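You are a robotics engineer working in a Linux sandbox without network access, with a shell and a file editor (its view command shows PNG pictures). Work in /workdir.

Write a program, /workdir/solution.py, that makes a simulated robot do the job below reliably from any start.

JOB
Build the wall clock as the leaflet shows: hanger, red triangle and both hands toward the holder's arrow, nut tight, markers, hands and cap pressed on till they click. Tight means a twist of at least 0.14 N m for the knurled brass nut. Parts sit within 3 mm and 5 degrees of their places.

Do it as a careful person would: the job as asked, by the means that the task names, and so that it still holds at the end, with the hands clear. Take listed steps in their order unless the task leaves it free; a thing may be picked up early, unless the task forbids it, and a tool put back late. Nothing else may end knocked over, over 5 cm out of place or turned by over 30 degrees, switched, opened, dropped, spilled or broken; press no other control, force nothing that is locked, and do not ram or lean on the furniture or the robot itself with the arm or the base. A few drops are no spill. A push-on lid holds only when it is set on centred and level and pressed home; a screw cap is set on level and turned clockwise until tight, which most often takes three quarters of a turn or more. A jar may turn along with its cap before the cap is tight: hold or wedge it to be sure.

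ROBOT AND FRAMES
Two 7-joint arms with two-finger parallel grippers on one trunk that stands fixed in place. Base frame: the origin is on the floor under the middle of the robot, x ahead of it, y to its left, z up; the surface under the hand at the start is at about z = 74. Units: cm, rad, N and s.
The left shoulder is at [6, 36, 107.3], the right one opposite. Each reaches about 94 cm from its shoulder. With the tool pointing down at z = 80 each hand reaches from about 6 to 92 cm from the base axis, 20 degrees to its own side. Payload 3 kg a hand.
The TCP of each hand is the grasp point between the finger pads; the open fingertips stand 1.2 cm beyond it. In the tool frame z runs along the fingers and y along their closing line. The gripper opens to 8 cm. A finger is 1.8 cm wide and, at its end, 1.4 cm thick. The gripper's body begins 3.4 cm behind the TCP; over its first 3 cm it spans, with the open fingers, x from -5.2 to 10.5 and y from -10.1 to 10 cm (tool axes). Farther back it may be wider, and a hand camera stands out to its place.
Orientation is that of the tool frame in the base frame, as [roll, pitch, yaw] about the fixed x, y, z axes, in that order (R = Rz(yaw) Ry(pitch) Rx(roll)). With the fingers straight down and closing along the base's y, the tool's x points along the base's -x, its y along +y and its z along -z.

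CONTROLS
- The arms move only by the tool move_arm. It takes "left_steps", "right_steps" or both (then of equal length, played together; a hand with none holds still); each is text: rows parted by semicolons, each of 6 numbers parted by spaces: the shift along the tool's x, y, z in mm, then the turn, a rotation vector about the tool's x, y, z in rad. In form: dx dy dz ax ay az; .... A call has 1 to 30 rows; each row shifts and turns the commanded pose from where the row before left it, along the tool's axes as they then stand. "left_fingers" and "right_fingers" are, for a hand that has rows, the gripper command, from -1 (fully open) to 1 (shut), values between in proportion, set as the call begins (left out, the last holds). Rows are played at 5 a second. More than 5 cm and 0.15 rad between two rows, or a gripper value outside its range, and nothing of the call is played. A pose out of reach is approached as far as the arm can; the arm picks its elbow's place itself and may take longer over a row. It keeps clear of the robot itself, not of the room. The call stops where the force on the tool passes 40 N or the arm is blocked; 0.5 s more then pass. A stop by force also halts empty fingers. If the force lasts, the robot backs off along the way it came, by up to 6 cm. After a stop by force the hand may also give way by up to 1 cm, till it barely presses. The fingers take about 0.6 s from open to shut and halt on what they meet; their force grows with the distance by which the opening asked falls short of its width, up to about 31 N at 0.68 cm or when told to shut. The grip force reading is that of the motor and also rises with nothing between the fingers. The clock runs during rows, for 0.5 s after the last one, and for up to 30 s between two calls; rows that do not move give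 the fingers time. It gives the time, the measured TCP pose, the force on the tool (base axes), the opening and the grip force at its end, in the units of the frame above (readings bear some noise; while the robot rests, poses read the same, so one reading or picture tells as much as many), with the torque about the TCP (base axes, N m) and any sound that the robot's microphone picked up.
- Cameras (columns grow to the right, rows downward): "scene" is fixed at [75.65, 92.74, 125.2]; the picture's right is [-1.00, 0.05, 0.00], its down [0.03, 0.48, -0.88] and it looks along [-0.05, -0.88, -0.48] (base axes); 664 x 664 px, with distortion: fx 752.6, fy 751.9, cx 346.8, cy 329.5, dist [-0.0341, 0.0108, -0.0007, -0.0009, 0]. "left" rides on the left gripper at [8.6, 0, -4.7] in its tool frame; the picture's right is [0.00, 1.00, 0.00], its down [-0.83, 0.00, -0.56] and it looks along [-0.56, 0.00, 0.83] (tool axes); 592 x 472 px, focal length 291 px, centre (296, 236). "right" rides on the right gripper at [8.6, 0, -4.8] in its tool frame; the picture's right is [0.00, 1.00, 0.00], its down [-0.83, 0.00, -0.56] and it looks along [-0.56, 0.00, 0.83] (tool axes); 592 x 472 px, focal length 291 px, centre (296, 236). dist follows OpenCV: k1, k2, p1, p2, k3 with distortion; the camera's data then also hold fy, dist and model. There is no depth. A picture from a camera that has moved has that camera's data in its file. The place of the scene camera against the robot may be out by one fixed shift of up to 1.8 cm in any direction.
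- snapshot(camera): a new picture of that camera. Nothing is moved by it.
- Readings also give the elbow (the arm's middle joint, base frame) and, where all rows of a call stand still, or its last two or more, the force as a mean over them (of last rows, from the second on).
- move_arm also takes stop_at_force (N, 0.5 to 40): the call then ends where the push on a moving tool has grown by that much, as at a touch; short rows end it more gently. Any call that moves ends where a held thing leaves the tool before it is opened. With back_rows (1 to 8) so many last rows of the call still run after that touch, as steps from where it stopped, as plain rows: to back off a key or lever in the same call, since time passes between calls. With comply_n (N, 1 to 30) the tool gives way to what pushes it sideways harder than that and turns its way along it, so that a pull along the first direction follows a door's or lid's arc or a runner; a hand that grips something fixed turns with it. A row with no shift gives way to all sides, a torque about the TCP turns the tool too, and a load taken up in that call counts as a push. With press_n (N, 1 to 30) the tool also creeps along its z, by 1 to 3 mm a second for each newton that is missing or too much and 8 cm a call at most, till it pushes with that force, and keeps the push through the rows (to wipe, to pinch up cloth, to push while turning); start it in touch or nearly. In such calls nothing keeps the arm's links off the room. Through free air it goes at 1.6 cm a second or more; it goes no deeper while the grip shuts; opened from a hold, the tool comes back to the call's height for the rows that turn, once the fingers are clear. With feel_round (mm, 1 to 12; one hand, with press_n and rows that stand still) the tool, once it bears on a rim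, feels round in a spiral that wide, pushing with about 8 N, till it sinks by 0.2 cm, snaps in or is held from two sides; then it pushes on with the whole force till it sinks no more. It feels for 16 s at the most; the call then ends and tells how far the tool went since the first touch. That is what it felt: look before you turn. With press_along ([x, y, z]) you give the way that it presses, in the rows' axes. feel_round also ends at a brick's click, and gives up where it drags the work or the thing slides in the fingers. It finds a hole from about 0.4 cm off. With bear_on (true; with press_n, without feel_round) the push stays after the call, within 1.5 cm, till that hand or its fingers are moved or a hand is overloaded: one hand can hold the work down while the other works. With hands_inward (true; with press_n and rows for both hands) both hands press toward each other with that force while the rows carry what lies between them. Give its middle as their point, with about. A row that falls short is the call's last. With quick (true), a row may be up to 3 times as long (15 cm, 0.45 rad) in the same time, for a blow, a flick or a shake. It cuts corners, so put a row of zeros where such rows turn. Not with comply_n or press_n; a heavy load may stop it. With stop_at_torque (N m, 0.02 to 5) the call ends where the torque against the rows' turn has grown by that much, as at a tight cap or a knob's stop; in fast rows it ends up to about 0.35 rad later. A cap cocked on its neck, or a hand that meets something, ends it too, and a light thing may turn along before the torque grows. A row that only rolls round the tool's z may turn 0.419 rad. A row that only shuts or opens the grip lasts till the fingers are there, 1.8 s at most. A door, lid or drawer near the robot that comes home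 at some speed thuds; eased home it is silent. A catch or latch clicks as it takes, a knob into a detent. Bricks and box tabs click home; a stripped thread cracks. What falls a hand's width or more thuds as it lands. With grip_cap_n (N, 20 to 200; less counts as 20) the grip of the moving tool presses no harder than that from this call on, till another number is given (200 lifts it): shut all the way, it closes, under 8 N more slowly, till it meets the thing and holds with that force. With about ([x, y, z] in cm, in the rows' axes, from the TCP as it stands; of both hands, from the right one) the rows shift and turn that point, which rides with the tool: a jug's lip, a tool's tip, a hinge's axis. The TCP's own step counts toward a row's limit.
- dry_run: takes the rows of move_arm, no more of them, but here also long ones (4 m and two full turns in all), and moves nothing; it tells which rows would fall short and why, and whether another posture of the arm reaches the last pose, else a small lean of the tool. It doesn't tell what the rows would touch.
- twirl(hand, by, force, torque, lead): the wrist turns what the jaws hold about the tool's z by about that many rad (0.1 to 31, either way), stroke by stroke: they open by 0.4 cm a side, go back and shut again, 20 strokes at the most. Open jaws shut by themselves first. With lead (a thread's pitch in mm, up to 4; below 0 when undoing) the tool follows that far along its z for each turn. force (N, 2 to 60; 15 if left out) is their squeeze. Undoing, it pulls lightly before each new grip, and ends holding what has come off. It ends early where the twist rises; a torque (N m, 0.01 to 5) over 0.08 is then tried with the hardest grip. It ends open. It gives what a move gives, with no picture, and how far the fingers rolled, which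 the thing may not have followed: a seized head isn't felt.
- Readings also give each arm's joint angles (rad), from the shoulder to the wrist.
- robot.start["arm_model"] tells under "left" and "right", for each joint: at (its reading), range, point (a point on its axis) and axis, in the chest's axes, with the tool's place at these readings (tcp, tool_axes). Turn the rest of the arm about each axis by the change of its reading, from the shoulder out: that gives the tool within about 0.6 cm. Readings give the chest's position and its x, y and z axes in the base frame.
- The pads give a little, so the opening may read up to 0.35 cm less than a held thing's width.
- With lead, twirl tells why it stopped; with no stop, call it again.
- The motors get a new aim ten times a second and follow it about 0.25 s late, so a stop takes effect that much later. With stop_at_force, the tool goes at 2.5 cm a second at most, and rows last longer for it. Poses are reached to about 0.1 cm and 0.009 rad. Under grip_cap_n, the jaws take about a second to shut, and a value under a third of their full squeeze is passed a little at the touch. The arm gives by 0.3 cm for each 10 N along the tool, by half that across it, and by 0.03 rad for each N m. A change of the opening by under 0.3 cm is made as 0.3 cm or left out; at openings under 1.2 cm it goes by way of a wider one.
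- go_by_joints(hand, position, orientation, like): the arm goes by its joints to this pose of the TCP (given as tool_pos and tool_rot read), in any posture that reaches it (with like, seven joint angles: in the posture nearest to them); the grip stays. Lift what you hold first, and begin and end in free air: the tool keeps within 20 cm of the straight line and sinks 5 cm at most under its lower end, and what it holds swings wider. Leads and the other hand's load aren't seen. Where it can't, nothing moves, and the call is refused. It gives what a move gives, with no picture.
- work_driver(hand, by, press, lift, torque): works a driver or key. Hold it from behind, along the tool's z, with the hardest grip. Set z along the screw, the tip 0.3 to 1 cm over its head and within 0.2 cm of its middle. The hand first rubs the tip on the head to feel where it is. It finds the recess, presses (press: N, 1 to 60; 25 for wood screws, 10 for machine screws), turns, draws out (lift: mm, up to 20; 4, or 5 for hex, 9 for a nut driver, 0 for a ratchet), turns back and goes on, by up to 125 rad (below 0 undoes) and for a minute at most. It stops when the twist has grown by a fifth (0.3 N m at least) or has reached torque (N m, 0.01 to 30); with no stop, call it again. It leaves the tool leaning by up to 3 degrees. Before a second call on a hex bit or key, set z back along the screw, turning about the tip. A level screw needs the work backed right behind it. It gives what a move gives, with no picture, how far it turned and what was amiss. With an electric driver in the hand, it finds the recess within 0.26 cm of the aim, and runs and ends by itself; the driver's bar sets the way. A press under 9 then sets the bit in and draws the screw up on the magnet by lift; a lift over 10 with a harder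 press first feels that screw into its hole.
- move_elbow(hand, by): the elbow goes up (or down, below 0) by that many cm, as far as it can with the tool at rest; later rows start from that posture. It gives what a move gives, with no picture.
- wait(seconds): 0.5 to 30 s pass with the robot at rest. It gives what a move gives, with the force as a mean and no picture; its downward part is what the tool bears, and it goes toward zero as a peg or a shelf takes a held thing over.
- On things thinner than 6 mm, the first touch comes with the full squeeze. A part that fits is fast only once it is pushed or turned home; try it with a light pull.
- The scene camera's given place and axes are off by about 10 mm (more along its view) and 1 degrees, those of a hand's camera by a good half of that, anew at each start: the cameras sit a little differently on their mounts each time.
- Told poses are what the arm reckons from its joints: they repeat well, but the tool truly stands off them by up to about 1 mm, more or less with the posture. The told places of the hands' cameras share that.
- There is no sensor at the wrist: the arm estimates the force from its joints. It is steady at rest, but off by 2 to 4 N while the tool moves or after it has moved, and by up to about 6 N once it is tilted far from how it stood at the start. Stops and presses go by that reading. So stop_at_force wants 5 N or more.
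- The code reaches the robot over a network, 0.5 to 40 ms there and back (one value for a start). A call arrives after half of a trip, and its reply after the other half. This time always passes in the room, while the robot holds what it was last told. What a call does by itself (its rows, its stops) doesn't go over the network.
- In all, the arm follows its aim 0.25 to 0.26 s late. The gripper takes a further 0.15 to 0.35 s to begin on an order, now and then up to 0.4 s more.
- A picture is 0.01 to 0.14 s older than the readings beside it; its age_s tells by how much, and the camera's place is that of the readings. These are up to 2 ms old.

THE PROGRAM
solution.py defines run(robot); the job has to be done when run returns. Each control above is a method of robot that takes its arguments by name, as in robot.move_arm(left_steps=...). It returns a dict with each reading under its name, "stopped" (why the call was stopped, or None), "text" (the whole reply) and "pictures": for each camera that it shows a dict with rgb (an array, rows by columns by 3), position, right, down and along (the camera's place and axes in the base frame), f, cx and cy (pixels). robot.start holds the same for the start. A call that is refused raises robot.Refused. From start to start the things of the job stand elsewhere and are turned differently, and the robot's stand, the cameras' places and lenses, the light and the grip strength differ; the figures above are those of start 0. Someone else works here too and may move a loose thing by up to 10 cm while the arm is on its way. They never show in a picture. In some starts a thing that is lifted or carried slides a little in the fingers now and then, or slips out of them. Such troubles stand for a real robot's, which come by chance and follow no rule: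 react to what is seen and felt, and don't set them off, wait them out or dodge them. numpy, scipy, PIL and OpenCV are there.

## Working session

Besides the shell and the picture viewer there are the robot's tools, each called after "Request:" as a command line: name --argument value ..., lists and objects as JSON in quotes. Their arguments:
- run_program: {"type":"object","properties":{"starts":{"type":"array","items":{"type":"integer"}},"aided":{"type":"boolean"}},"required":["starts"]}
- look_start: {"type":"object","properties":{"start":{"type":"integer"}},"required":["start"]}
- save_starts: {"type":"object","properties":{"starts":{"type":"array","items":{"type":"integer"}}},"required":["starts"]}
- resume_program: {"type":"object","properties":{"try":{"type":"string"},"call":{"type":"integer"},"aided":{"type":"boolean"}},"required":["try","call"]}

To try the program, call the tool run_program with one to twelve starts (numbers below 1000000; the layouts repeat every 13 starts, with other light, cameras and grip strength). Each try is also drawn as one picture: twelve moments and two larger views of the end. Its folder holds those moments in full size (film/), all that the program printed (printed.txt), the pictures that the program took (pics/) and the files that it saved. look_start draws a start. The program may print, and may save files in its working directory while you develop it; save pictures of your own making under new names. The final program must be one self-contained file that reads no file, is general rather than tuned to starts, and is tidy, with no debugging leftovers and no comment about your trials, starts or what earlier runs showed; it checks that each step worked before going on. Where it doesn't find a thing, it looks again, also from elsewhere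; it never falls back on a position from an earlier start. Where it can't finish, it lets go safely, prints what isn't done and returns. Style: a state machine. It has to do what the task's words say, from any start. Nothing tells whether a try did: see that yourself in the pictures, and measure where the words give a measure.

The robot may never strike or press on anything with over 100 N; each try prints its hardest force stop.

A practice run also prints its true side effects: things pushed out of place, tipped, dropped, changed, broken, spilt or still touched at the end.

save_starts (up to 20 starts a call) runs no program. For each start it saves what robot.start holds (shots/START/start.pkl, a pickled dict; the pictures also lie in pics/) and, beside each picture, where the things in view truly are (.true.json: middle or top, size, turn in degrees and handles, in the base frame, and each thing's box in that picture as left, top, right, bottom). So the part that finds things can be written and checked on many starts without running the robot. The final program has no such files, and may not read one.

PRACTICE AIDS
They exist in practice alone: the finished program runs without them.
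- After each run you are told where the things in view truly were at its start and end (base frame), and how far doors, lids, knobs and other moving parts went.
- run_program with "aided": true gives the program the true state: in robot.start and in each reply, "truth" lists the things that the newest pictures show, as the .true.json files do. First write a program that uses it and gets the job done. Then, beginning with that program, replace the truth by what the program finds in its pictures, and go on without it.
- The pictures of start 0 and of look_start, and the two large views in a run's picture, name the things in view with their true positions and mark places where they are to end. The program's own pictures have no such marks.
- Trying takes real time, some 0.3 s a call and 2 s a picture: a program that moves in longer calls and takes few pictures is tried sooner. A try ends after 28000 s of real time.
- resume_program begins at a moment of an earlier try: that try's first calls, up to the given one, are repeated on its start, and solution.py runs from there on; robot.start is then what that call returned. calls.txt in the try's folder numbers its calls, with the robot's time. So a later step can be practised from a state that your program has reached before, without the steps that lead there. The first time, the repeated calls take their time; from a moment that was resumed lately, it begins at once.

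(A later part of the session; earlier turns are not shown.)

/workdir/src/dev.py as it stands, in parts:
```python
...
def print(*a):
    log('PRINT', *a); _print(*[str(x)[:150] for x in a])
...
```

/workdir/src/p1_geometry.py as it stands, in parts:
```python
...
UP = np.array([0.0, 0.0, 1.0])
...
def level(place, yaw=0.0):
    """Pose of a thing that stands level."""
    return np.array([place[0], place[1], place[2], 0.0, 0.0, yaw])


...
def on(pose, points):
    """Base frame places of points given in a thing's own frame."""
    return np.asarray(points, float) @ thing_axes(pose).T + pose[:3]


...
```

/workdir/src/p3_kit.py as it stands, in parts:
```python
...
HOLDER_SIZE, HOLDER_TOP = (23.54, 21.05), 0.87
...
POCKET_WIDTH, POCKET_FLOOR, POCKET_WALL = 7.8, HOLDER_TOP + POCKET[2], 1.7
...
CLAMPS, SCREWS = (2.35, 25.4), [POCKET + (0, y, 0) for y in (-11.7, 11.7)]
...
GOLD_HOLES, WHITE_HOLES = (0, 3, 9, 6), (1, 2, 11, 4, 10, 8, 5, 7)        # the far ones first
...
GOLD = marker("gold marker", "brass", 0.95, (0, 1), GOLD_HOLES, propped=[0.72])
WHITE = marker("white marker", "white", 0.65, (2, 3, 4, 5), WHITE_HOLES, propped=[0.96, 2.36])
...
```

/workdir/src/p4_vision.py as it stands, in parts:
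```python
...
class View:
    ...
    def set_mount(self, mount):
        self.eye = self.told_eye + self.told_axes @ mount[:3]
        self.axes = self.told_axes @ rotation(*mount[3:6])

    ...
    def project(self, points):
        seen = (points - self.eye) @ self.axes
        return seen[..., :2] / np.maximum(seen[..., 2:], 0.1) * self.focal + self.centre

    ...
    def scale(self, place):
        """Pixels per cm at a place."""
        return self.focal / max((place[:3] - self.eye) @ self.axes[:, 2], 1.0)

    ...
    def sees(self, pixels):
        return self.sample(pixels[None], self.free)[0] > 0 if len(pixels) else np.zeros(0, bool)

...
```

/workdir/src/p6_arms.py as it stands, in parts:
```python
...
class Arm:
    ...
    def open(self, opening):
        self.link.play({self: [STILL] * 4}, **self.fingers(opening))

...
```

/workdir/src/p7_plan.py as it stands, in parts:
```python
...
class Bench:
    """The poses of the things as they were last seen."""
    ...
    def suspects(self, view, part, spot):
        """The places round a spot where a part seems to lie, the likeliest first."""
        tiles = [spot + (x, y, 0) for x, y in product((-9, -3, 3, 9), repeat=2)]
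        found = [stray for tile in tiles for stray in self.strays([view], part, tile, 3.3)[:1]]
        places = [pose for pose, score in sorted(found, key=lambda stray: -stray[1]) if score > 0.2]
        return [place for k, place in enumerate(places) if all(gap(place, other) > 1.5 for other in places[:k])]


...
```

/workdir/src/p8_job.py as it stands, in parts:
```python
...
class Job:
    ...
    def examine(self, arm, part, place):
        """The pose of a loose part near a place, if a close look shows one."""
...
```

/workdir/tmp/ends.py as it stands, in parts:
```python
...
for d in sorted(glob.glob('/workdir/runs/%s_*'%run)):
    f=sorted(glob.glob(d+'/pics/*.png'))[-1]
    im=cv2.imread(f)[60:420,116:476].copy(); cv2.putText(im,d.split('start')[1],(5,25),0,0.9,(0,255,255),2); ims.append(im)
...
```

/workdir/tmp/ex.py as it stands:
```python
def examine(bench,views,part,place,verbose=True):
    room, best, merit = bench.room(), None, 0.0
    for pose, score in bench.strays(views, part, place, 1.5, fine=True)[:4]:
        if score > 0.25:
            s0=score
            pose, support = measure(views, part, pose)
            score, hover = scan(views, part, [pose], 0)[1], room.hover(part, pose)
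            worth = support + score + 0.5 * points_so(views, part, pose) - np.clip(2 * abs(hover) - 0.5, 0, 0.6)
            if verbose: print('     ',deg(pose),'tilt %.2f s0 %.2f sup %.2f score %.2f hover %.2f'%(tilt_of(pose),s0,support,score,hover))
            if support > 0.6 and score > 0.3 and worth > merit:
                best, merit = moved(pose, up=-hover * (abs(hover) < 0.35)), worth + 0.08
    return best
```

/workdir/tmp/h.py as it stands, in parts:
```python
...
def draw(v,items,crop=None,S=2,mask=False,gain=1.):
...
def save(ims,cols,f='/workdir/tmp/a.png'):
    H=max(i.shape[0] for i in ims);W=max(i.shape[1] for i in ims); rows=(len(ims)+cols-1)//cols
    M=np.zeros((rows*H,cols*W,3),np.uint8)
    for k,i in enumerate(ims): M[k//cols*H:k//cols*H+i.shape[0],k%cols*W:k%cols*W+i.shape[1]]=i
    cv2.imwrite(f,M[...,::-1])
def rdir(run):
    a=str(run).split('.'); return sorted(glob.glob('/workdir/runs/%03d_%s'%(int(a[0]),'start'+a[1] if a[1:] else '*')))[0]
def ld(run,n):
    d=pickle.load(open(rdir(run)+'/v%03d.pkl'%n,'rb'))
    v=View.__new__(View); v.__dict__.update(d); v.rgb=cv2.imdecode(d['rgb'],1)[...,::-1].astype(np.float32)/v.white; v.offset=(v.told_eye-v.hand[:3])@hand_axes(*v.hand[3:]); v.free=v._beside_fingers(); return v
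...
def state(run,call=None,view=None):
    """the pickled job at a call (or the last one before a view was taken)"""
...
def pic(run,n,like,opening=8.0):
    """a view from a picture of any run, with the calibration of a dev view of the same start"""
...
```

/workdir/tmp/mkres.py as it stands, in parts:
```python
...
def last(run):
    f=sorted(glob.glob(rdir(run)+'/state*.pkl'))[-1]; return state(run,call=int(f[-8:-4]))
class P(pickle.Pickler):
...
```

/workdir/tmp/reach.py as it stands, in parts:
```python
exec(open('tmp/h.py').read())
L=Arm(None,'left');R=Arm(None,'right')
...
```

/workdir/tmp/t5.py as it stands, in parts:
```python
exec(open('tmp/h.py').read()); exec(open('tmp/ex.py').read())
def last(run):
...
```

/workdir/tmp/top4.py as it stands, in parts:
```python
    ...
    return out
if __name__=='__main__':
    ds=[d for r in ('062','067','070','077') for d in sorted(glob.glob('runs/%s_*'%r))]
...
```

View /workdir/tmp/a.png

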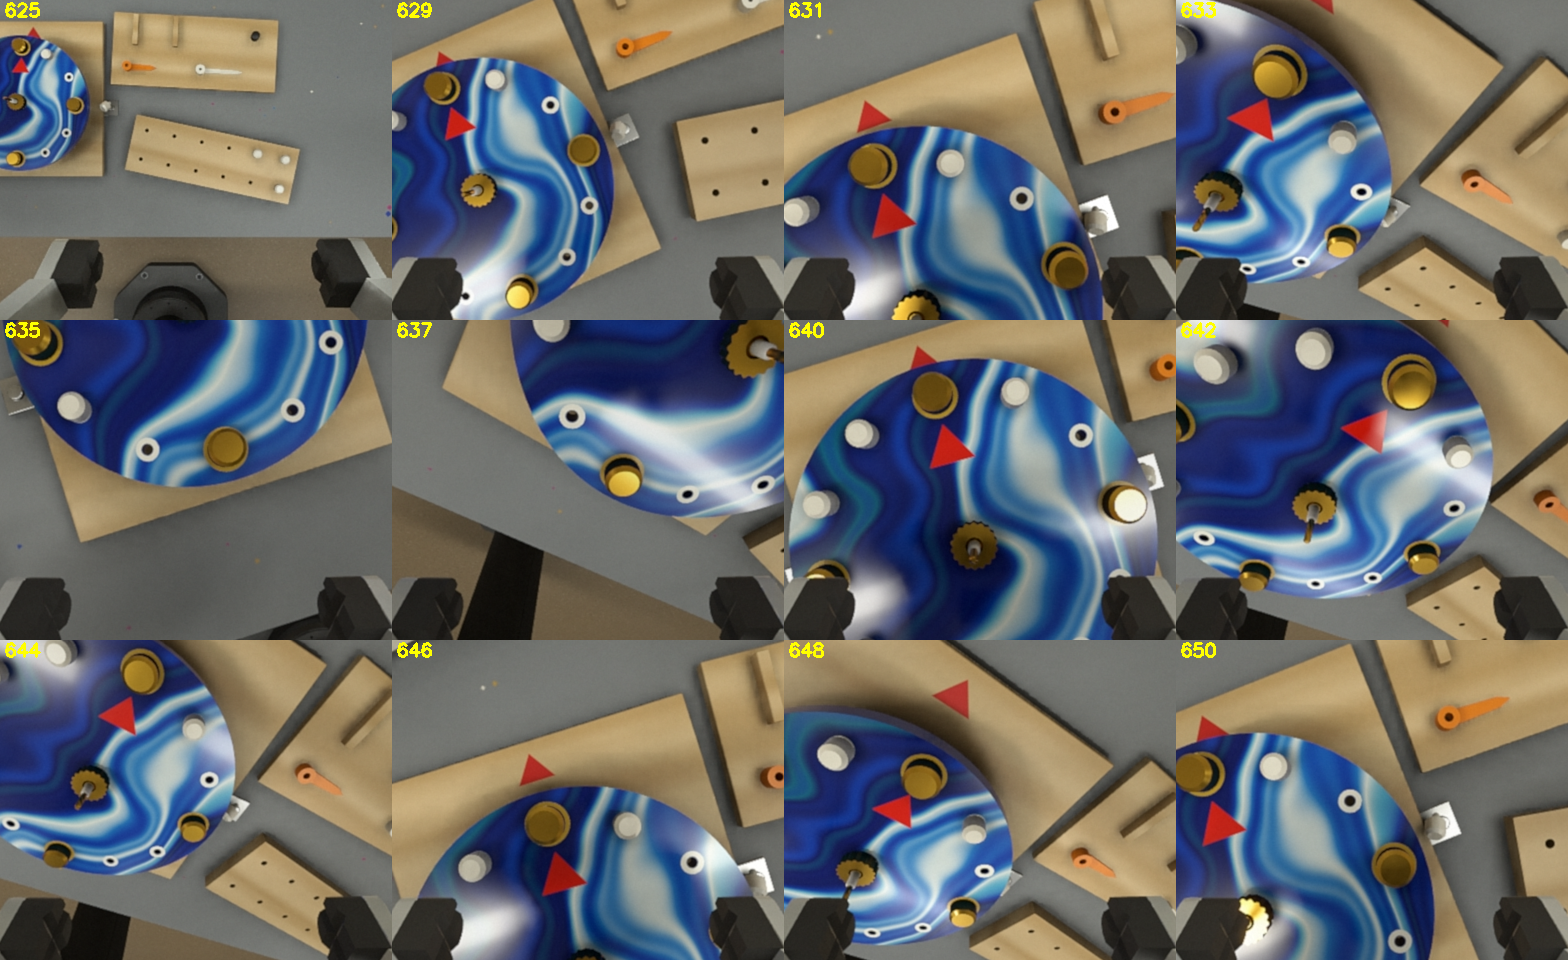

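Request:
run_program --starts '[6009]' --aided true

```text
start 6009: the program ran to its end; ended at 101 s after 53 calls; force stops 0; side effects: none; picture: runs/099_start6009/film.png
truly, at the start (base frame, cm): clock movement middle [81.7, 41.7, 77.4], turned -7.0 degrees; red rubber spacer middle [84.6, -0.6, 75.8], turned -93.0 degrees; blue resin dial middle [61.0, 40.0, 80.5], turned -135.0 degrees; steel washer middle [84.2, -6.6, 75.7], turned -93.0 degrees; knurled brass nut middle [83.9, -12.6, 75.2], turned -93.0 degrees; large gold marker middle [65.1, -1.4, 75.6], turned -102.0 degrees; large gold marker middle [64.2, -5.5, 75.6], turned -102.0 degrees; large gold marker middle [69.4, -2.3, 75.6], turned -102.0 degrees; large gold marker middle [68.5, -6.4, 75.6], turned -102.0 degrees; small white marker middle [63.4, -9.6, 75.6], turned -102.0 degrees; small white marker middle [62.5, -13.7, 75.6], turned -102.0 degrees; small white marker middle [61.6, -17.8, 75.6], turned -102.0 degrees; small white marker middle [60.8, -21.9, 75.6], turned -102.0 degrees; small white marker middle [67.7, -10.5, 75.6], turned -102.0 degrees; small white marker middle [66.8, -14.6, 75.6], turned -102.0 degrees; small white marker middle [65.9, -18.7, 75.6], turned -102.0 degrees
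truly, at the end (base frame, cm): clock movement middle [81.7, 41.7, 77.4], turned -7.0 degrees; red rubber spacer middle [84.6, -0.6, 75.8], turned -93.0 degrees; blue resin dial middle [61.0, 40.0, 80.5], turned -135.0 degrees; steel washer middle [84.2, -6.6, 75.7], turned -93.0 degrees; knurled brass nut middle [83.9, -12.6, 75.2], turned -93.0 degrees; large gold marker middle [65.1, -1.4, 75.6], turned -102.0 degrees; large gold marker middle [64.2, -5.5, 75.6], turned -102.0 degrees; large gold marker middle [69.4, -2.3, 75.6], turned -102.0 degrees; large gold marker middle [68.5, -6.4, 75.6], turned -102.0 degrees; small white marker middle [63.4, -9.6, 75.6], turned -102.0 degrees; small white marker middle [62.5, -13.7, 75.6], turned -102.0 degrees; small white marker middle [61.6, -17.8, 75.6], turned -102.0 degrees; small white marker middle [60.8, -21.9, 75.6], turned -102.0 degrees; small white marker middle [67.7, -10.5, 75.6], turned -102.0 degrees; small white marker middle [66.8, -14.6, 75.6], turned -102.0 degrees; small white marker middle [65.9, -18.7, 75.6], turned -102.0 degrees
not done: movement, red spacer, dial, washer, nut, running the nut down, aligning the dial, tightening the nut, gold marker, gold marker, gold marker,
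```

```bash
cd /workdir && cp final_096.py solution.py; cat src/p4* 
```

```text
# ------------------------------------------------------------------------------------- vision

CAMERA = np.array([8.6, 0.0, -4.72])                      # nominal mount, in the tool frame
CAMERA_AXES = rotation(0, -0.5974, 0) @ rotation(0, 0, np.pi / 2)
PAD_EDGES = [((0.709, 0.75, 1.094), (0.709, 0.25, 1.094)),            # y counts from the pad's face
             ((0.915, 0.94, -0.35), (0.915, 0.94, 0.65)),
             ((-0.65, 0.801, -0.613), (0.6, 0.801, -0.613)),
             ((-0.863, 0.25, -0.559), (-0.863, 0.65, -0.559))]

# Hue (degrees), saturation and brightness, once the table has been made neutral and 1 bright.
COLOURS = {
    "wood": ((18, 52), (0.24, 1.0), (0.45, 9)),
    "red": ((-22, 14), (0.3, 1.0), (0.3, 9)),
    "orange": ((12, 31), (0.62, 1.0), (0.3, 9)),
    "brass": ((31, 56), (0.56, 1.0), (0.25, 9)),
    "steel": ((-999, 999), (0.0, 0.3), (0.4, 1.5)),
    "white": ((-999, 999), (0.0, 0.2), (0.75, 9)),
    "dark": ((-999, 999), (0.0, 0.45), (0.0, 0.72)),      # black, also with a sheen on it
    "black": ((-999, 999), (0.0, 0.45), (0.0, 0.5)),
    "blue": ((175, 270), (0.25, 1.0), (0.1, 9)),
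}


def likeness(rgb, colour):
    """How much each pixel is of a colour, from 0 to 1."""
    hue, saturation, value = np.moveaxis(cv2.cvtColor(rgb, cv2.COLOR_RGB2HSV), -1, 0)
    channels = ((hue + 60) % 360 - 60, saturation, value)
    share = 1.0
    for x, (low, high), soft in zip(channels, COLOURS[colour], (5, 0.08, 0.15)):
        share = share * np.clip(1 + np.minimum(x - low, high - x) / soft, 0, 1)
    return share.astype(np.float32)


def table_colour(rgb):
    """The colour of the table, which fills most of an overview."""
    pixels = rgb[:280:3, ::3].reshape(-1, 3).astype(np.float32) + 1
    colour = np.median(pixels, 0)
    for _ in range(3):
        stray = np.ptp(pixels / colour, axis=1) + 0.3 * np.abs((pixels / colour).mean(1) - 1)
        colour = np.median(pixels[stray < np.median(stray)], 0)
    return colour.astype(np.float32)


class View:
    """A hand camera's picture, with the camera's place corrected by its mount error."""

    def __init__(self, picture, shift, hand, opening, white, mount):
        self.rgb, self.white = np.asarray(picture["rgb"], np.float32) / white, white
        self.hand, self.opening = hand, opening
        self.focal = picture["f"]
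        self.centre = np.array([picture["cx"], picture["cy"]]) - 0.5
        self.told_eye = picture["position"] + shift
        u, _, vt = np.linalg.svd(np.array([picture["right"], picture["down"], picture["along"]]).T)
        self.told_axes = u @ vt
        self.offset = (self.told_eye - hand[:3]) @ hand_axes(*hand[3:])
        self.set_mount(mount)
        self.free = self._beside_fingers()

    def set_mount(self, mount):
        self.eye = self.told_eye + self.told_axes @ mount[:3]
        self.axes = self.told_axes @ rotation(*mount[3:6])

    def _beside_fingers(self):
        free = np.zeros(self.rgb.shape[:2], np.uint8)
        free[3:(432 if self.opening > 3.5 else -3), 3:-3] = 1
        pad = [(x, y, z) for x in (-1.0, 1.0) for y in (0.03, 1.5) for z in (-0.7, 1.25)]
        link = [(x, y, z) for x in (-1.2, 1.3) for y, z in ((0.2, -0.5), (1.5, -0.3), (1.5, -3.4), (4.0, -3.4))]
        return self._blanked(free, [self.from_tool((np.array(body) + [0, self.opening / 2, 0]) * [1, side, 1])
                                    for side in (1, -1) for body in (pad, link)])

    def _blanked(self, free, bodies):
        for corners in bodies:
            cv2.fillConvexPoly(free, cv2.convexHull(np.round(self.project(corners)).astype(np.int32)), 0)
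        return free

    def without(self, bodies):
        """The same view, blind to some convex bodies that are given by their corners."""
        view = copy(self)
        view.free = self._blanked(self.free.copy(), bodies)
        return view

    def from_tool(self, points):
        """Base frame places of tool frame points, as the told camera place has them."""
        return (np.asarray(points) - self.offset) @ CAMERA_AXES @ self.told_axes.T + self.told_eye

    def project(self, points):
        seen = (points - self.eye) @ self.axes
        return seen[..., :2] / np.maximum(seen[..., 2:], 0.1) * self.focal + self.centre

    def cast(self, pixel, z):
        """Where the ray of a pixel meets a level plane."""
        ray = self.axes @ np.r_[(pixel - self.centre) / self.focal, 1.0]
        return self.eye + ray * (z - self.eye[2]) / ray[2]

    def middle(self, z):
        """The middle of what a view straight down shows beyond the fingers, at a height."""
        return self.cast(self.centre - [0, 50], z)

    def scale(self, place):
        """Pixels per cm at a place."""
        return self.focal / max((place[:3] - self.eye) @ self.axes[:, 2], 1.0)

    def sample(self, pixels, image=None):
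        pixels = np.asarray(pixels, np.float32)
        return cv2.remap(self.rgb if image is None else image, pixels, None, cv2.INTER_LINEAR)

    def sees(self, pixels):
        return self.sample(pixels[None], self.free)[0] > 0 if len(pixels) else np.zeros(0, bool)

    def share(self, points, colour):
        """How much the points that are in view are of a colour."""
        pixels = self.project(np.asarray(points))
        pixels = pixels[self.sees(pixels)]
        return float(likeness(self.sample(pixels[None]), colour).mean()) if len(pixels) else 0.0

    def across(self, points, tangents):
        """Pixels of edge points, and the picture's directions across the edges."""
        pixels = self.project(points)
        along = self.project(points + 0.01 * tangents) - pixels
        normals = np.c_[-along[:, 1], along[:, 0]]
        return pixels, normals / np.maximum(np.linalg.norm(normals, axis=1, keepdims=True), 1e-9)

    def edges(self, pixels, normals, reach, tint=None):
        """The strongest edge within reach of each pixel, and whether there is one."""
        steps = np.arange(-reach - 2, reach + 2.01, 0.5)
        along = np.c_[normals[:, 1], -normals[:, 0]][:, None]
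        line = pixels[:, None] + steps[None, :, None] * normals[:, None]
        profile = sum(self.sample(line + k * along) for k in (-0.8, 0, 0.8)) / 3
        slope = 2 * gaussian_filter1d(profile, 1.5, axis=1, order=1)
        strength = np.linalg.norm(slope, axis=2) if tint is None else -slope @ np.array(tint)
        best = np.argmax(strength[:, 4:-4], 1) + 4
        before, peak, after = (strength[np.arange(len(best)), best + k] for k in (-1, 0, 1))
        bend = np.minimum(before - 2 * peak + after, -1e-9)
        found = (peak >= before) & (peak >= after) & (peak > 0.025)
        offset = steps[best] + 0.25 * np.clip((before - after) / bend, -1, 1)
        return pixels + offset[:, None] * normals, found


def visible_outline(view, shape, pose):
    """A shape's edge points that the view shows: in its frame, as pixels, and their normals."""
    axes = thing_axes(pose)
    points, tangents = shape.outline((view.eye - pose[:3]) @ axes)
    pixels, normals = view.across(points @ axes.T + pose[:3], tangents @ axes.T)
    seen = view.sees(pixels)
    return points[seen], pixels[seen], normals[seen]


def level_grid(middle, span, cell):
    grid = np.arange(-span, span + 1) * cell
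    return np.dstack([*np.meshgrid(middle[0] + grid, middle[1] + grid), np.full((len(grid),) * 2, middle[2])])


def match(view, colour, patch, near, radius, yaws=(0.0,), cell=0.25, rim=0.75):
    """Where a level patch of a colour, set off from what is round it, fits best.

    Returns the pose and a score from 0 (no contrast) to 1.
    """
    half = int((np.linalg.norm(patch, axis=1).max() + rim) / cell) + 1
    plane = level_grid(near, int(radius / cell) + half, cell)
    pixels = view.project(plane)
    plan = likeness(view.sample(pixels), colour) * view.sample(pixels, view.free)
    brush = cv2.getStructuringElement(cv2.MORPH_ELLIPSE, (2 * round(rim / cell) + 1,) * 2)
    best = (level(near), -1.0)
    for yaw in yaws:
        inside = np.zeros((2 * half + 1,) * 2, np.float32)
        corners = np.array(patch)[:, :2] @ rotation(0, 0, yaw)[:2, :2].T / cell + half
        cv2.fillPoly(inside, [np.round(16 * corners).astype(np.int32)], 1.0, shift=4)
        around = cv2.dilate(inside, brush) - inside
        scores = cv2.matchTemplate(plan, inside / inside.sum() - around / around.sum(), cv2.TM_CCORR)
        _, score, _, (column, row) = cv2.minMaxLoc(scores)
        if score > best[1]:
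            best = (level(plane[row + half, column + half], yaw), score)
    return best


def slopes(rgb, blur):
    """How steeply the colour changes along each of eight directions."""
    dy, dx = np.gradient(cv2.GaussianBlur(rgb, (0, 0), blur), axis=(0, 1))
    return np.array([np.linalg.norm(dx * np.cos(a) + dy * np.sin(a), axis=2) for a in np.arange(8) * np.pi / 8])


def paler(rgb, width):
    """How much each pixel belongs to a narrow thing that is paler than its ground, from 0 to 1."""
    pale = cv2.GaussianBlur(rgb.min(2), (0, 0), 0.8) + 0.02
    ground = cv2.morphologyEx(pale, cv2.MORPH_OPEN, np.ones((width, width), np.uint8))
    return np.clip((pale / ground - 1.1) / 0.15, 0, 1)


def glinting(rgb, white):
    """How much each pixel is burnt out, as metal is where it mirrors the lamp, from 0 to 1."""
    return np.clip((rgb[..., 1] * white[1] - 205) / 15, 0, 1)


class Plan:
    """A view laid on a level plane, for trying a part's outline at all shifts at once."""

    def __init__(self, view, part, middle, reach, cell, extent):
        self.eye, self.part, self.middle, self.cell, self.extent = view.eye, part, middle, cell, extent
        self.margin = int((1.5 * extent + 1.5) / cell)
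        pixels = view.project(level_grid(middle, reach + self.margin, cell))
        rgb, free = view.sample(pixels), view.sample(pixels, view.free).astype(np.float32)
        sharp = slopes(rgb, 0.8)
        edges = np.clip(1.6 * (sharp - np.maximum(np.roll(sharp, 4, 0), slopes(rgb, 2.5))) / (sharp + 0.012), 0, 1)
        colour = likeness(rgb, part.colour) * (paler(rgb, int(2.5 / cell)) if part.colour == "white" else 1)
        if part.colour in ("brass", "steel"):
            colour = np.maximum(colour, glinting(rgb, view.white))
        maps = np.array([*(edges * free), colour * free, free], np.float32)
        self.maps = sliding_window_view(maps, (2 * reach + 1,) * 2, axis=(1, 2))

    def laid(self, points):
        share = (self.middle[2] - self.eye[2]) / (points[:, 2:] - self.eye[2])
        return (self.eye + share * (points - self.eye) - self.middle)[:, :2] / self.cell + self.margin

    def means(self, layers, spots, groups):
        """For each group of spots, and each shift, the mean of a map under them."""
        columns, rows = np.clip(np.round(spots).astype(int), 0, 2 * self.margin).T
        total, seen = (np.tensordot(groups.astype(np.float32), self.maps[k, rows, columns], 1) for k in (layers, -1))
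        return total / np.maximum(seen, 0.7 * groups.sum(1, dtype=np.float32)[:, None, None])

    def scores(self, pose):
        """The colour and the edges of all directions have to fit; one straight edge is no sign."""
        points, tangents = self.part.shape.outline((self.eye - pose[:3]) @ thing_axes(pose))
        near, skin = points[:, 0] <= self.extent, self.part.skin[self.part.skin[:, 0] <= self.extent]
        spots = self.laid(on(pose, points[near]))
        along = self.laid(on(pose, (points + 0.01 * tangents)[near])) - spots
        across = np.round(np.arctan2(along[:, 0], -along[:, 1]) * 8 / np.pi).astype(int) % 8
        halves = (across - np.arange(0, 8, 2)[:, None]) % 8 < 4
        edges = self.means(across, spots, halves[halves.sum(1) > 5]).min(0, initial=len(points) > 10)
        colour = self.means(-2, self.laid(on(pose, skin)), np.ones((1, len(skin))))[0]
        return edges * np.minimum(1, 1.4 * colour)


def rank(views, part, poses, radius, extent=None):
    """Shifts each of some poses near each other, by up to a radius, to where its edges and colour fit best.

    What stands out farther than extent is left out.  Returns (pose, score from 0 to 1), the best first.
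    """
    middle = np.mean([on(pose, part.skin).mean(0) for pose in poses], 0)
    cell = 1 / min(views[0].scale(middle), 16)
    reach = int(radius / cell) + 1
    plans = [Plan(view, part, middle, reach, cell, extent or part.extent + 0.05) for view in views]
    found = []
    for pose in poses:
        _, score, _, corner = cv2.minMaxLoc(np.mean([plan.scores(pose) for plan in plans], 0))
        found.append((moved(pose, np.r_[(np.array(corner) - reach) * cell, 0]), score))
    return sorted(found, key=lambda candidate: -candidate[1])


def scan(views, part, poses, radius):
    return rank(views, part, poses, radius)[0]


def snap(view, shape, pose, radius):
    """Shifts a pose, by up to a radius, to where its outline lies on the most edges."""
    _, pixels, normals = visible_outline(view, shape, pose)
    if len(pixels) < 8:
        return pose
    smooth = cv2.GaussianBlur(view.rgb, (0, 0), 0.8)
    reach = max(2, int(radius * view.scale(pose)))
    shifts = np.mgrid[-reach:reach + 1, -reach:reach + 1].reshape(2, -1).T
    shifts = shifts[np.linalg.norm(shifts, axis=1) <= reach]
    spots = pixels[None] + shifts[:, None]
    slope = view.sample(spots + 0.7 * normals, smooth) - view.sample(spots - 0.7 * normals, smooth)
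    score = np.sqrt(np.linalg.norm(slope, axis=2)).mean(1)
    return moved(pose, view.cast(view.project(pose[:3]) + shifts[np.argmax(score)], pose[2]) - pose[:3])


def softened(misses, width):
    """Misses shrunk beyond a width, so that stray edges weigh little in a least squares fit."""
    return np.sign(misses) * width * np.sqrt(np.log1p((misses / width) ** 2))


def fit(views, shape, pose, spread, reach=(4, 2.5, 1.5, 1.5)):
    """Lays a shape's outline on the edges in some views.

    spread tells how far each number of the pose may be off (0 holds it).  Returns the pose
    and the share of the outline that was found.
    """
    start, spread = np.array(pose, float), np.array(spread, float)
    loose = spread > 0
    numbers, support = start.copy(), 0.0
    for pixels_off in reach:
        sightings, expected = [], 0
        for view in views:
            points, pixels, normals = visible_outline(view, shape, numbers)
            if len(points):
                grain = max(1.0, view.scale(start) / 20)      # from close by, half a millimetre counts as a pixel
                edge, found = view.edges(pixels, normals, pixels_off * grain, shape.tint)
                sightings.append((view, points[found], edge[found], normals[found] / grain))
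                expected += len(points)
        if sum(len(sighting[1]) for sighting in sightings) < 10:
            return start, 0.0

        def misses(change):
            numbers[loose] = start[loose] + change * spread[loose]
            off = np.concatenate([((view.project(on(numbers, points)) - edge) * normals).sum(1)
                                  for view, points, edge, normals in sightings])
            return np.r_[softened(off, max(0.7, pixels_off / 2.5)), change]

        result = least_squares(misses, (numbers - start)[loose] / spread[loose], xtol=1e-4, ftol=1e-4)
        support = np.count_nonzero(np.abs(misses(result.x)[:-loose.sum()]) < 0.73) / expected
    return numbers, support
```

```bash
cd /workdir && cat > tmp/t6.py <<'E'
exec(open('tmp/h.py').read()); exec(open('tmp/ex.py').read())
def last(run):
    f=sorted(glob.glob(rdir(run)+'/state*.pkl'))[-1]; return state(run,call=int(f[-8:-4]))
J=last('99.6009'); b=J.bench
likes={'left':ld('99.6009',11),'right':ld('99.6009',22)}
for k,a in (('left',J.left),('right',J.right)): likes[k].set_mount(a.mount); print(k,a.shift,likes[k].hand)
def P(n):
    side='left' if glob.glob(rdir('98.6009')+'/pics/%03d_left.png'%n) else 'right'; a=getattr(J,side)
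    v=pic('98.6009',n,likes[side]); v.told_eye=v.told_eye+a.shift+74*UP; v.set_mount(a.mount); return v
b.dial=level((73.02,14.98,4.3)); b.stand=level((61,40,7)); b.dial_on=True; b.movement=level((73.02,14.98,POCKET_FLOOR))
b.fitted=[(GOLD if k in GOLD_HOLES else WHITE,k) for k in (0,3,6,9,1,2,4,11)]; b.stock={}
print(b.holder, on(b.holder,SCREWS), HOLDER_SIZE, CLAMPS)
if __name__=='__main__':
  place=np.array([73.2,3.9,1.1]); ims=[]
  for f in sorted(glob.glob(rdir('98.6009')+'/pics/*.png'),key=lambda f:int(f.split('/')[-1].split('_')[0])):
    n=int(f.split('/')[-1].split('_')[0])
    if n<620 or 'scene' in f or n>999: continue
    v=P(n); px=v.project(place)
    if v.sees(px[None])[0] and v.scale(place)>13 and len(ims)<24:
        im=draw(v,[],(place,2.2*v.scale(place)),S=260/(4.4*v.scale(place))); im=np.ascontiguousarray(im); cv2.putText(im,'%d %.0f'%(n,v.scale(place)),(4,16),0,.6,(255,255,0),2); ims.append(im)
  save(ims,6)
E
python tmp/t6.py
```

```text
left [  0.     0.   -74.04] [67.66  17.5   19.33   2.846  0.002  0.001]
right [  0.06    0.109 -73.939] [61.48  -9.971 35.351  0.004  0.604 -0.006]
[74.298 15.034  0.87   0.     0.     0.001] [[73.064  3.332  0.9  ]
 [73.032 26.732  0.9  ]] (23.54, 21.05) (2.35, 25.4)
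```

View /workdir/tmp/a.png

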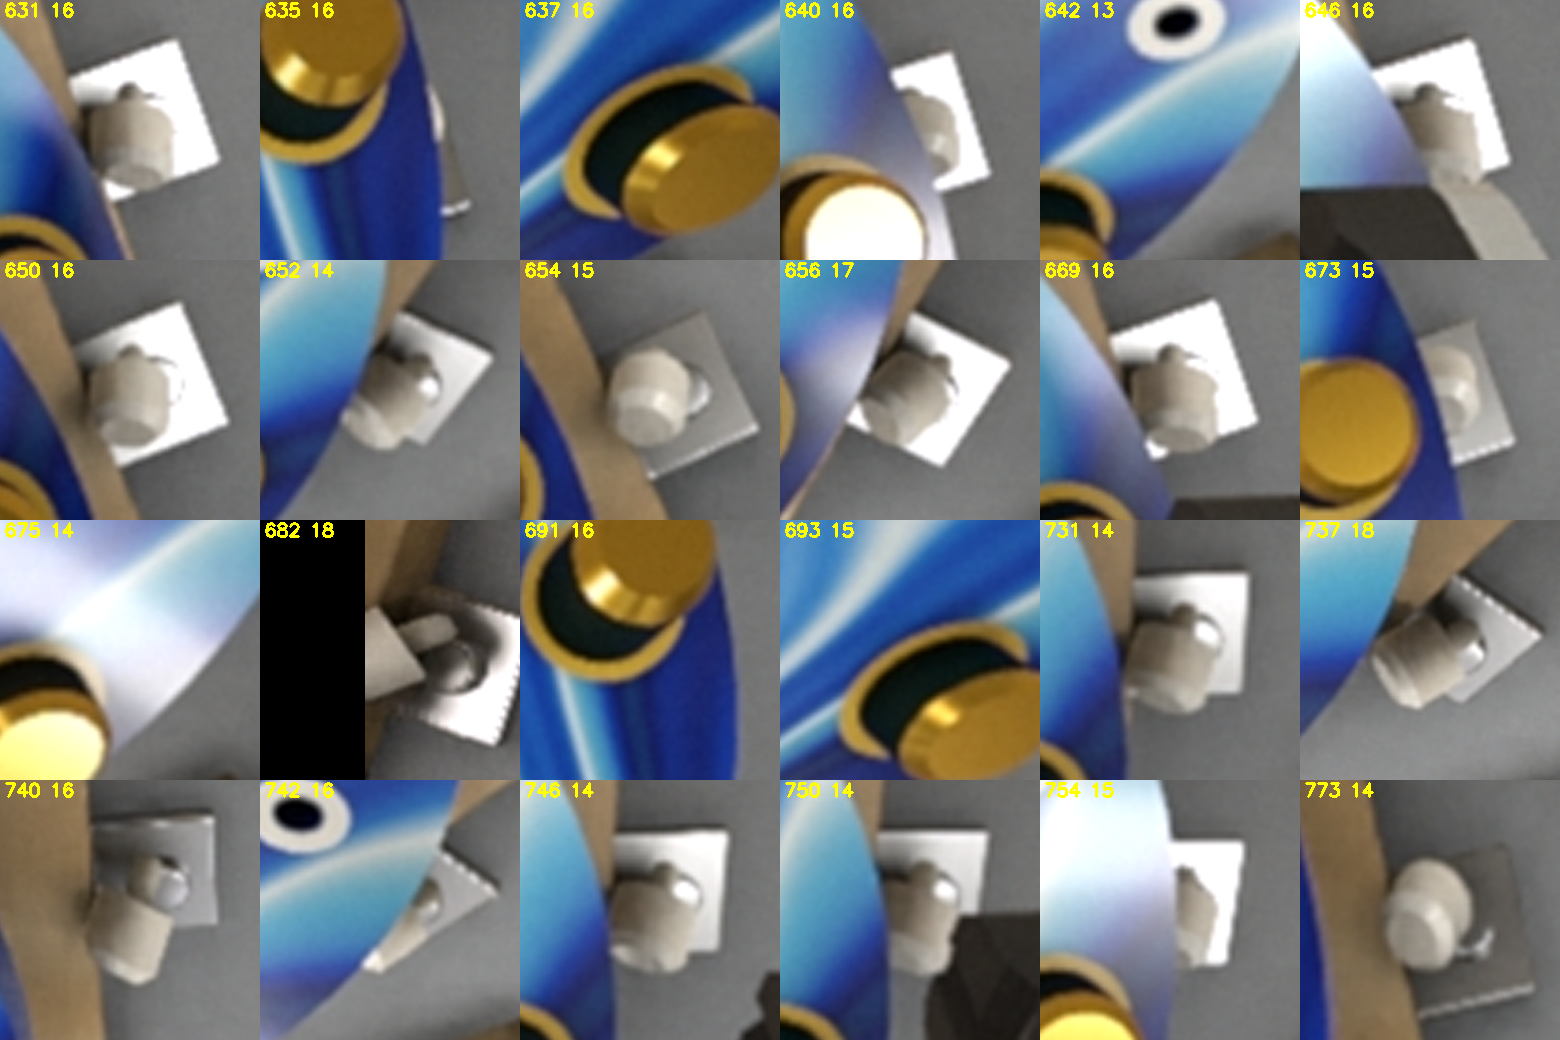

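```bash
cd /workdir && grep -n "def views_of" -A32 src/p8*; grep -n "def resting_poses" -A28 src/p5*; grep -n "def measure" -A22 src/p5*; grep -n "^WHITE\|^GOLD\|^class Part" -A6 src/p3* | head -90; grep -n "rounds\|ROUND" src/p8*
```

```text
170:    def views_of(self, arm, place, distance, slant=None):
171-        """A view of a place from above, and one at a slant, along an azimuth or against it.  Each round has its own."""
172-        aside, steep = ((0, 0.6), (0.3, 0.35), (0.7, 0.45))[self.step.rounds % 3]
173-        room, outward = self.bench.room(), arm.outward(place) + aside * arm.sign
174-        turn = 0.9 * arm.sign + (0 if slant is None else wrap(slant - outward - 0.9 * arm.sign, np.pi))
175-        for azimuth, lean in ((outward, steep), (outward + turn, 0.0)):
176-            pose = arm.viewpoint(place, distance, azimuth, lean)
177-            pose = pose if arm.reaches(pose) else arm.viewpoint(place, distance, azimuth + np.pi * arm.sign, lean)
178-            arm.alone().travel(moved(pose, up=max(0, room.headroom(hand_balls(pose, 8), 2))), opening=8, leeway=7)
179-            yield arm.look()
180-
181-    def calibrate(self):
182-        """Finds the holder with each arm, and from it how the arm's camera sits."""
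183-        for arm in self.arms:
184-            holder = self.search(arm, find_holder, HOLDER_TOP)
185-            if holder is None:
186-                raise Trouble("the holder is not in sight")
187-            mount, holder[2], views = np.r_[0, 0, holder[2] - HOLDER_TOP, 0, 0, 0], HOLDER_TOP, []
188-            for k, (azimuth, distance, *slant) in enumerate(CALIBRATION_VIEWS[arm.side]):
189-                arm.travel(arm.viewpoint(holder, distance, arm.outward(holder) + azimuth, *slant),
190-                           opening=(8, 5.5, 3, 1.5)[k % 4], rest=4)
191-                views.append(arm.look())
192-            mount, holder, support = calibrate(views, holder, mount + arm.mount)
193-            if support < 0.7:
194-                raise Trouble(f"the {arm.side} camera could not be calibrated")
195-            if arm is self.left:
196-                self.bench.holder = level((*holder[:2], HOLDER_TOP), holder[5])
197-            arm.mount, arm.shift = mount, arm.shift + (self.bench.holder - holder)[:3]
198-        return State.NEXT_STEP
199-
200-    def survey(self):
201-        for tray in (BOARD, BLOCK):
202-            if tray not in self.bench.trays:
79:def resting_poses(part, place, fine=False):
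80-    """The ways in which a part can lie on level ground, with its middle over a place."""
81-    spins = np.arange(0, TURN, 0.07 if fine else 0.2)
82-    poses = [level(place)] if part.pin else []            # with its pin in a hole
83-    for tilt in part.rests:
84-        if np.sin(tilt) < 0.1:
85-            turns = [(spin, 0) for spin in spins] if part.blade else [(0, 0)]
86-        elif part.body:
87-            turns = [(way, spin) for way in np.arange(0, TURN, np.pi / 4) for spin in np.arange(24) * TURN / 24]
88-        else:
89-            turns = [(way, spin * np.pi / 2) for way in np.arange(0, TURN, np.pi / (24 if fine else 12))
90-                     for spin in ((1, -1) if part.blade else (0,))]
91-        for way, spin in turns:
92-            axes = rotation(0, 0, way) @ rotation(0, tilt, 0) @ rotation(0, 0, spin)
93-            middle = axes[:, 2] * min(part.height, MOVEMENT_TOP) / 2
94-            poses.append(thing_pose(place[:3] - [middle[0], middle[1], (part.hull @ axes[2]).min()], axes))
95-    return poses
96-
97-
98-def turned_over(part, pose):
99-    return thing_pose(on(pose, part.height * UP), thing_axes(pose) @ rotation(FLIPPED, 0, 0))
100-
101-
102-def swivelled(part, pose, hinge, drop):
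103-    """The poses to which a part may swing, once it has slid down a way, between pads that close along a hinge."""
104-    pinch = on(pose, (part.height - part.bite / 2) * UP)
105-    angles = 0.06 * np.arange(-8, 9) if part.body else 0.12 * np.arange(-3, 4)
106-    return [thing_pose(pinch + tip @ (on(pose, -drop * UP) - pinch), tip @ thing_axes(pose) @ rotation(0, 0, turn))
107-            for tip in (rotation(*angle * hinge) for angle in angles) for turn in np.linspace(-0.6, 0.6, 31)]
110:def measure(views, part, pose):
111-    """Measures a part that may have slid.  It tilts only if the edges ask for it.
112-
113-    One view tells the height of the movement alone, by its size.
114-    """
115-    rise, turn = 0.3 * (len(views) > 1), 0.15 * bool(part.blade)
116-    best, support = fit(views, part.shape, pose, (0.08, 0.08, rise / 3, 0, 0, turn / 3), (3, 2, 1.5))
117-    margin = 0.1 if gap(best, pose) < 0.15 else 0.0
118-    starts = [pose, snap(views[0], part.shape, pose, 0.7)]
119-    for drop in (0, 0.6, 1.2) if part.body else (0,) if part.blade else ():
120-        starts.append(scan(views, part, swivelled(part, pose, hand_axes(*views[0].hand[3:])[:, 1], drop), 0.5)[0])
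121-    for start in starts:
122-        other, share = fit(views, part.shape, start, (0.3, 0.3, 0.3 if part.body else rise, 0.15, 0.15, turn), ROUGH)
123-        if share > support + margin:
124-            best, support, margin = other, share, 0.0
125-    return best, support
126-
127-
128-def points_so(views, part, pose):
129-    """The share of a clock hand's blade that is seen where a pose has it; its hub alone fits any turn."""
130-    return fit(views, part.pointer, pose, (0.02, 0.02, 0, 0, 0, 0.005), (1.5,))[1] if part.pointer else 1.0
131-
132-
42:GOLD_HOLES, WHITE_HOLES = (0, 3, 9, 6), (1, 2, 11, 4, 10, 8, 5, 7)        # the far ones first
43-PIN, PIN_RADIUS = 0.75, 0.24
44-
45-
46-def dial_shape(filled=(), bare=False):
47-    """The dial, with its face's middle as origin and markers standing in some holes."""
48-    shape = Shape().ring(DIAL_RADIUS, 0, BRIM, count=120).ring(DIAL_RADIUS, -DIAL_THICK, FOOT, count=120)
--
74:class Part:
75-    """A part that is pinched, with the middle of its underside as origin."""
76-    name: str
77-    colour: str
78-    radius: float                  # where it is pinched
79-    height: float
80-    shape: Shape
--
152:GOLD = marker("gold marker", "brass", 0.95, (0, 1), GOLD_HOLES, propped=[0.72])
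153:WHITE = marker("white marker", "white", 0.65, (2, 3, 4, 5), WHITE_HOLES, propped=[0.96, 2.36])
154-HOUR = clock_hand("hour hand", "orange", 0.273, (0.455, 0.38), 4.38, (-10, -2.75, 0), 5.4, 0.45)
155-MINUTE = clock_hand("minute hand", "white", 0.171, (0.35, 0.27), 6.38, (1, -2.75, 0), 6.25, 0.9)
156-CAP = Part("cap", "black", 0.65, 1.1, Shape().stud([(0.65, 0), (0.65, 0.8), (0.5, 0.99), (0.2, 1.09)]),
157-           seat=7.1, bite=0.85, sink=(0.0, 0.3), tray=BOARD, slots=[(9, 2.75, 0)],
158-           rests=(0.0, ON_SIDE, 2.25, 2.7, FLIPPED), clicks=True)
159-SMALL_PARTS = (SPACER, WASHER, NUT, GOLD, WHITE, HOUR, MINUTE, CAP)
18:PATIENCE, ROUND = 24, 6                   # troubles that one step may have, and that a vain search counts for
69:    def rounds(self):
70:        return self.troubles // ROUND
172:        aside, steep = ((0, 0.6), (0.3, 0.35), (0.7, 0.45))[self.step.rounds % 3]
247:        step.troubles += ROUND - 1
282:        if pose is None and stock and not part.flat and step.attempts(stock[0]) > step.rounds:
683:            self.step.troubles, self.nut_turned = self.step.troubles + ROUND, 0.0
```

```bash
cd /workdir && cat > tmp/t7.py <<'E'
exec(open('tmp/t6.py').read().replace("__name__=='__main__'","0"))
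orig=Bench.lookalikes
Bench.lookalikes=lambda s,v,p: orig(s,v,p)[:-2]
place=np.array([73.2,3.9,0,0,0,0]); other=np.array([73.0,26.7,0,0,0,0])
for n in (625,629,665,729):
    v=P(n); print(n,[deg(s)[:3] for s in b.suspects(v,WHITE,place[:3])][:5])
ims=[]
for ns in ((650,652),(654,656),(631,633),(740,737),(773,),(773,740),(731,737)):
    vs=[P(n) for n in ns]; print(ns); p=examine(b,vs,WHITE,place)
    print('  ->',None if p is None else deg(p))
    for v in vs: ims.append(draw(v,[] if p is None else [(WHITE.shape,p)],(place+[0,0,1,0,0,0],2.2*v.scale(place)),S=260/(4.4*v.scale(place))))
save(ims,6)
E
python tmp/t7.py
```

```text
left [  0.     0.   -74.04] [67.66  17.5   19.33   2.846  0.002  0.001]
right [  0.06    0.109 -73.939] [61.48  -9.971 35.351  0.004  0.604 -0.006]
[74.298 15.034  0.87   0.     0.     0.001] [[73.064  3.332  0.9  ]
 [73.032 26.732  0.9  ]] (23.54, 21.05) (2.35, 25.4)
625 [array([68.731,  8.076,  5.327]), array([65.885, 11.642,  4.832]), array([72.756,  4.086,  1.927]), array([80.755, 10.616,  4.832]), array([74.892, 14.562,  4.95 ])]
629 [array([68.867,  8.514,  4.3  ]), array([65.94 , 11.72 ,  4.832]), array([73.582,  2.888,  0.532]), array([72.726,  4.84 ,  4.832]), array([80.282, 10.396,  4.95 ])]
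665 [array([72.717,  4.174,  1.927]), array([66.032, 11.777,  4.832]), array([79.554,  9.141,  4.832]), array([74.65 , 13.949,  4.832]), array([71.972, 13.77 ,  4.95 ])]
729 [array([68.7  ,  8.427,  4.832]), array([65.671, 11.466,  4.95 ]), array([73.671,  3.455,  1.027]), array([73.44 , 15.245,  5.327]), array([80.5  , 10.376,  4.95 ])]
(650, 652)
      [  73.428    4.324    1.935   82.316 -107.276 -142.5  ] tilt 2.36 s0 0.30 sup 0.50 score 0.24 hover 0.01Traceback (most recent call last):
  File "/workdir/tmp/t7.py", line 9, in <module>
    vs=[P(n) for n in ns]; print(ns); p=examine(b,vs,WHITE,place)
                                        ~~~~~~~^^^^^^^^^^^^^^^^^^
  File "<string>", line 7, in examine
  File "clock", line 1349, in hover
ValueError: min() iterable argument is empty
```

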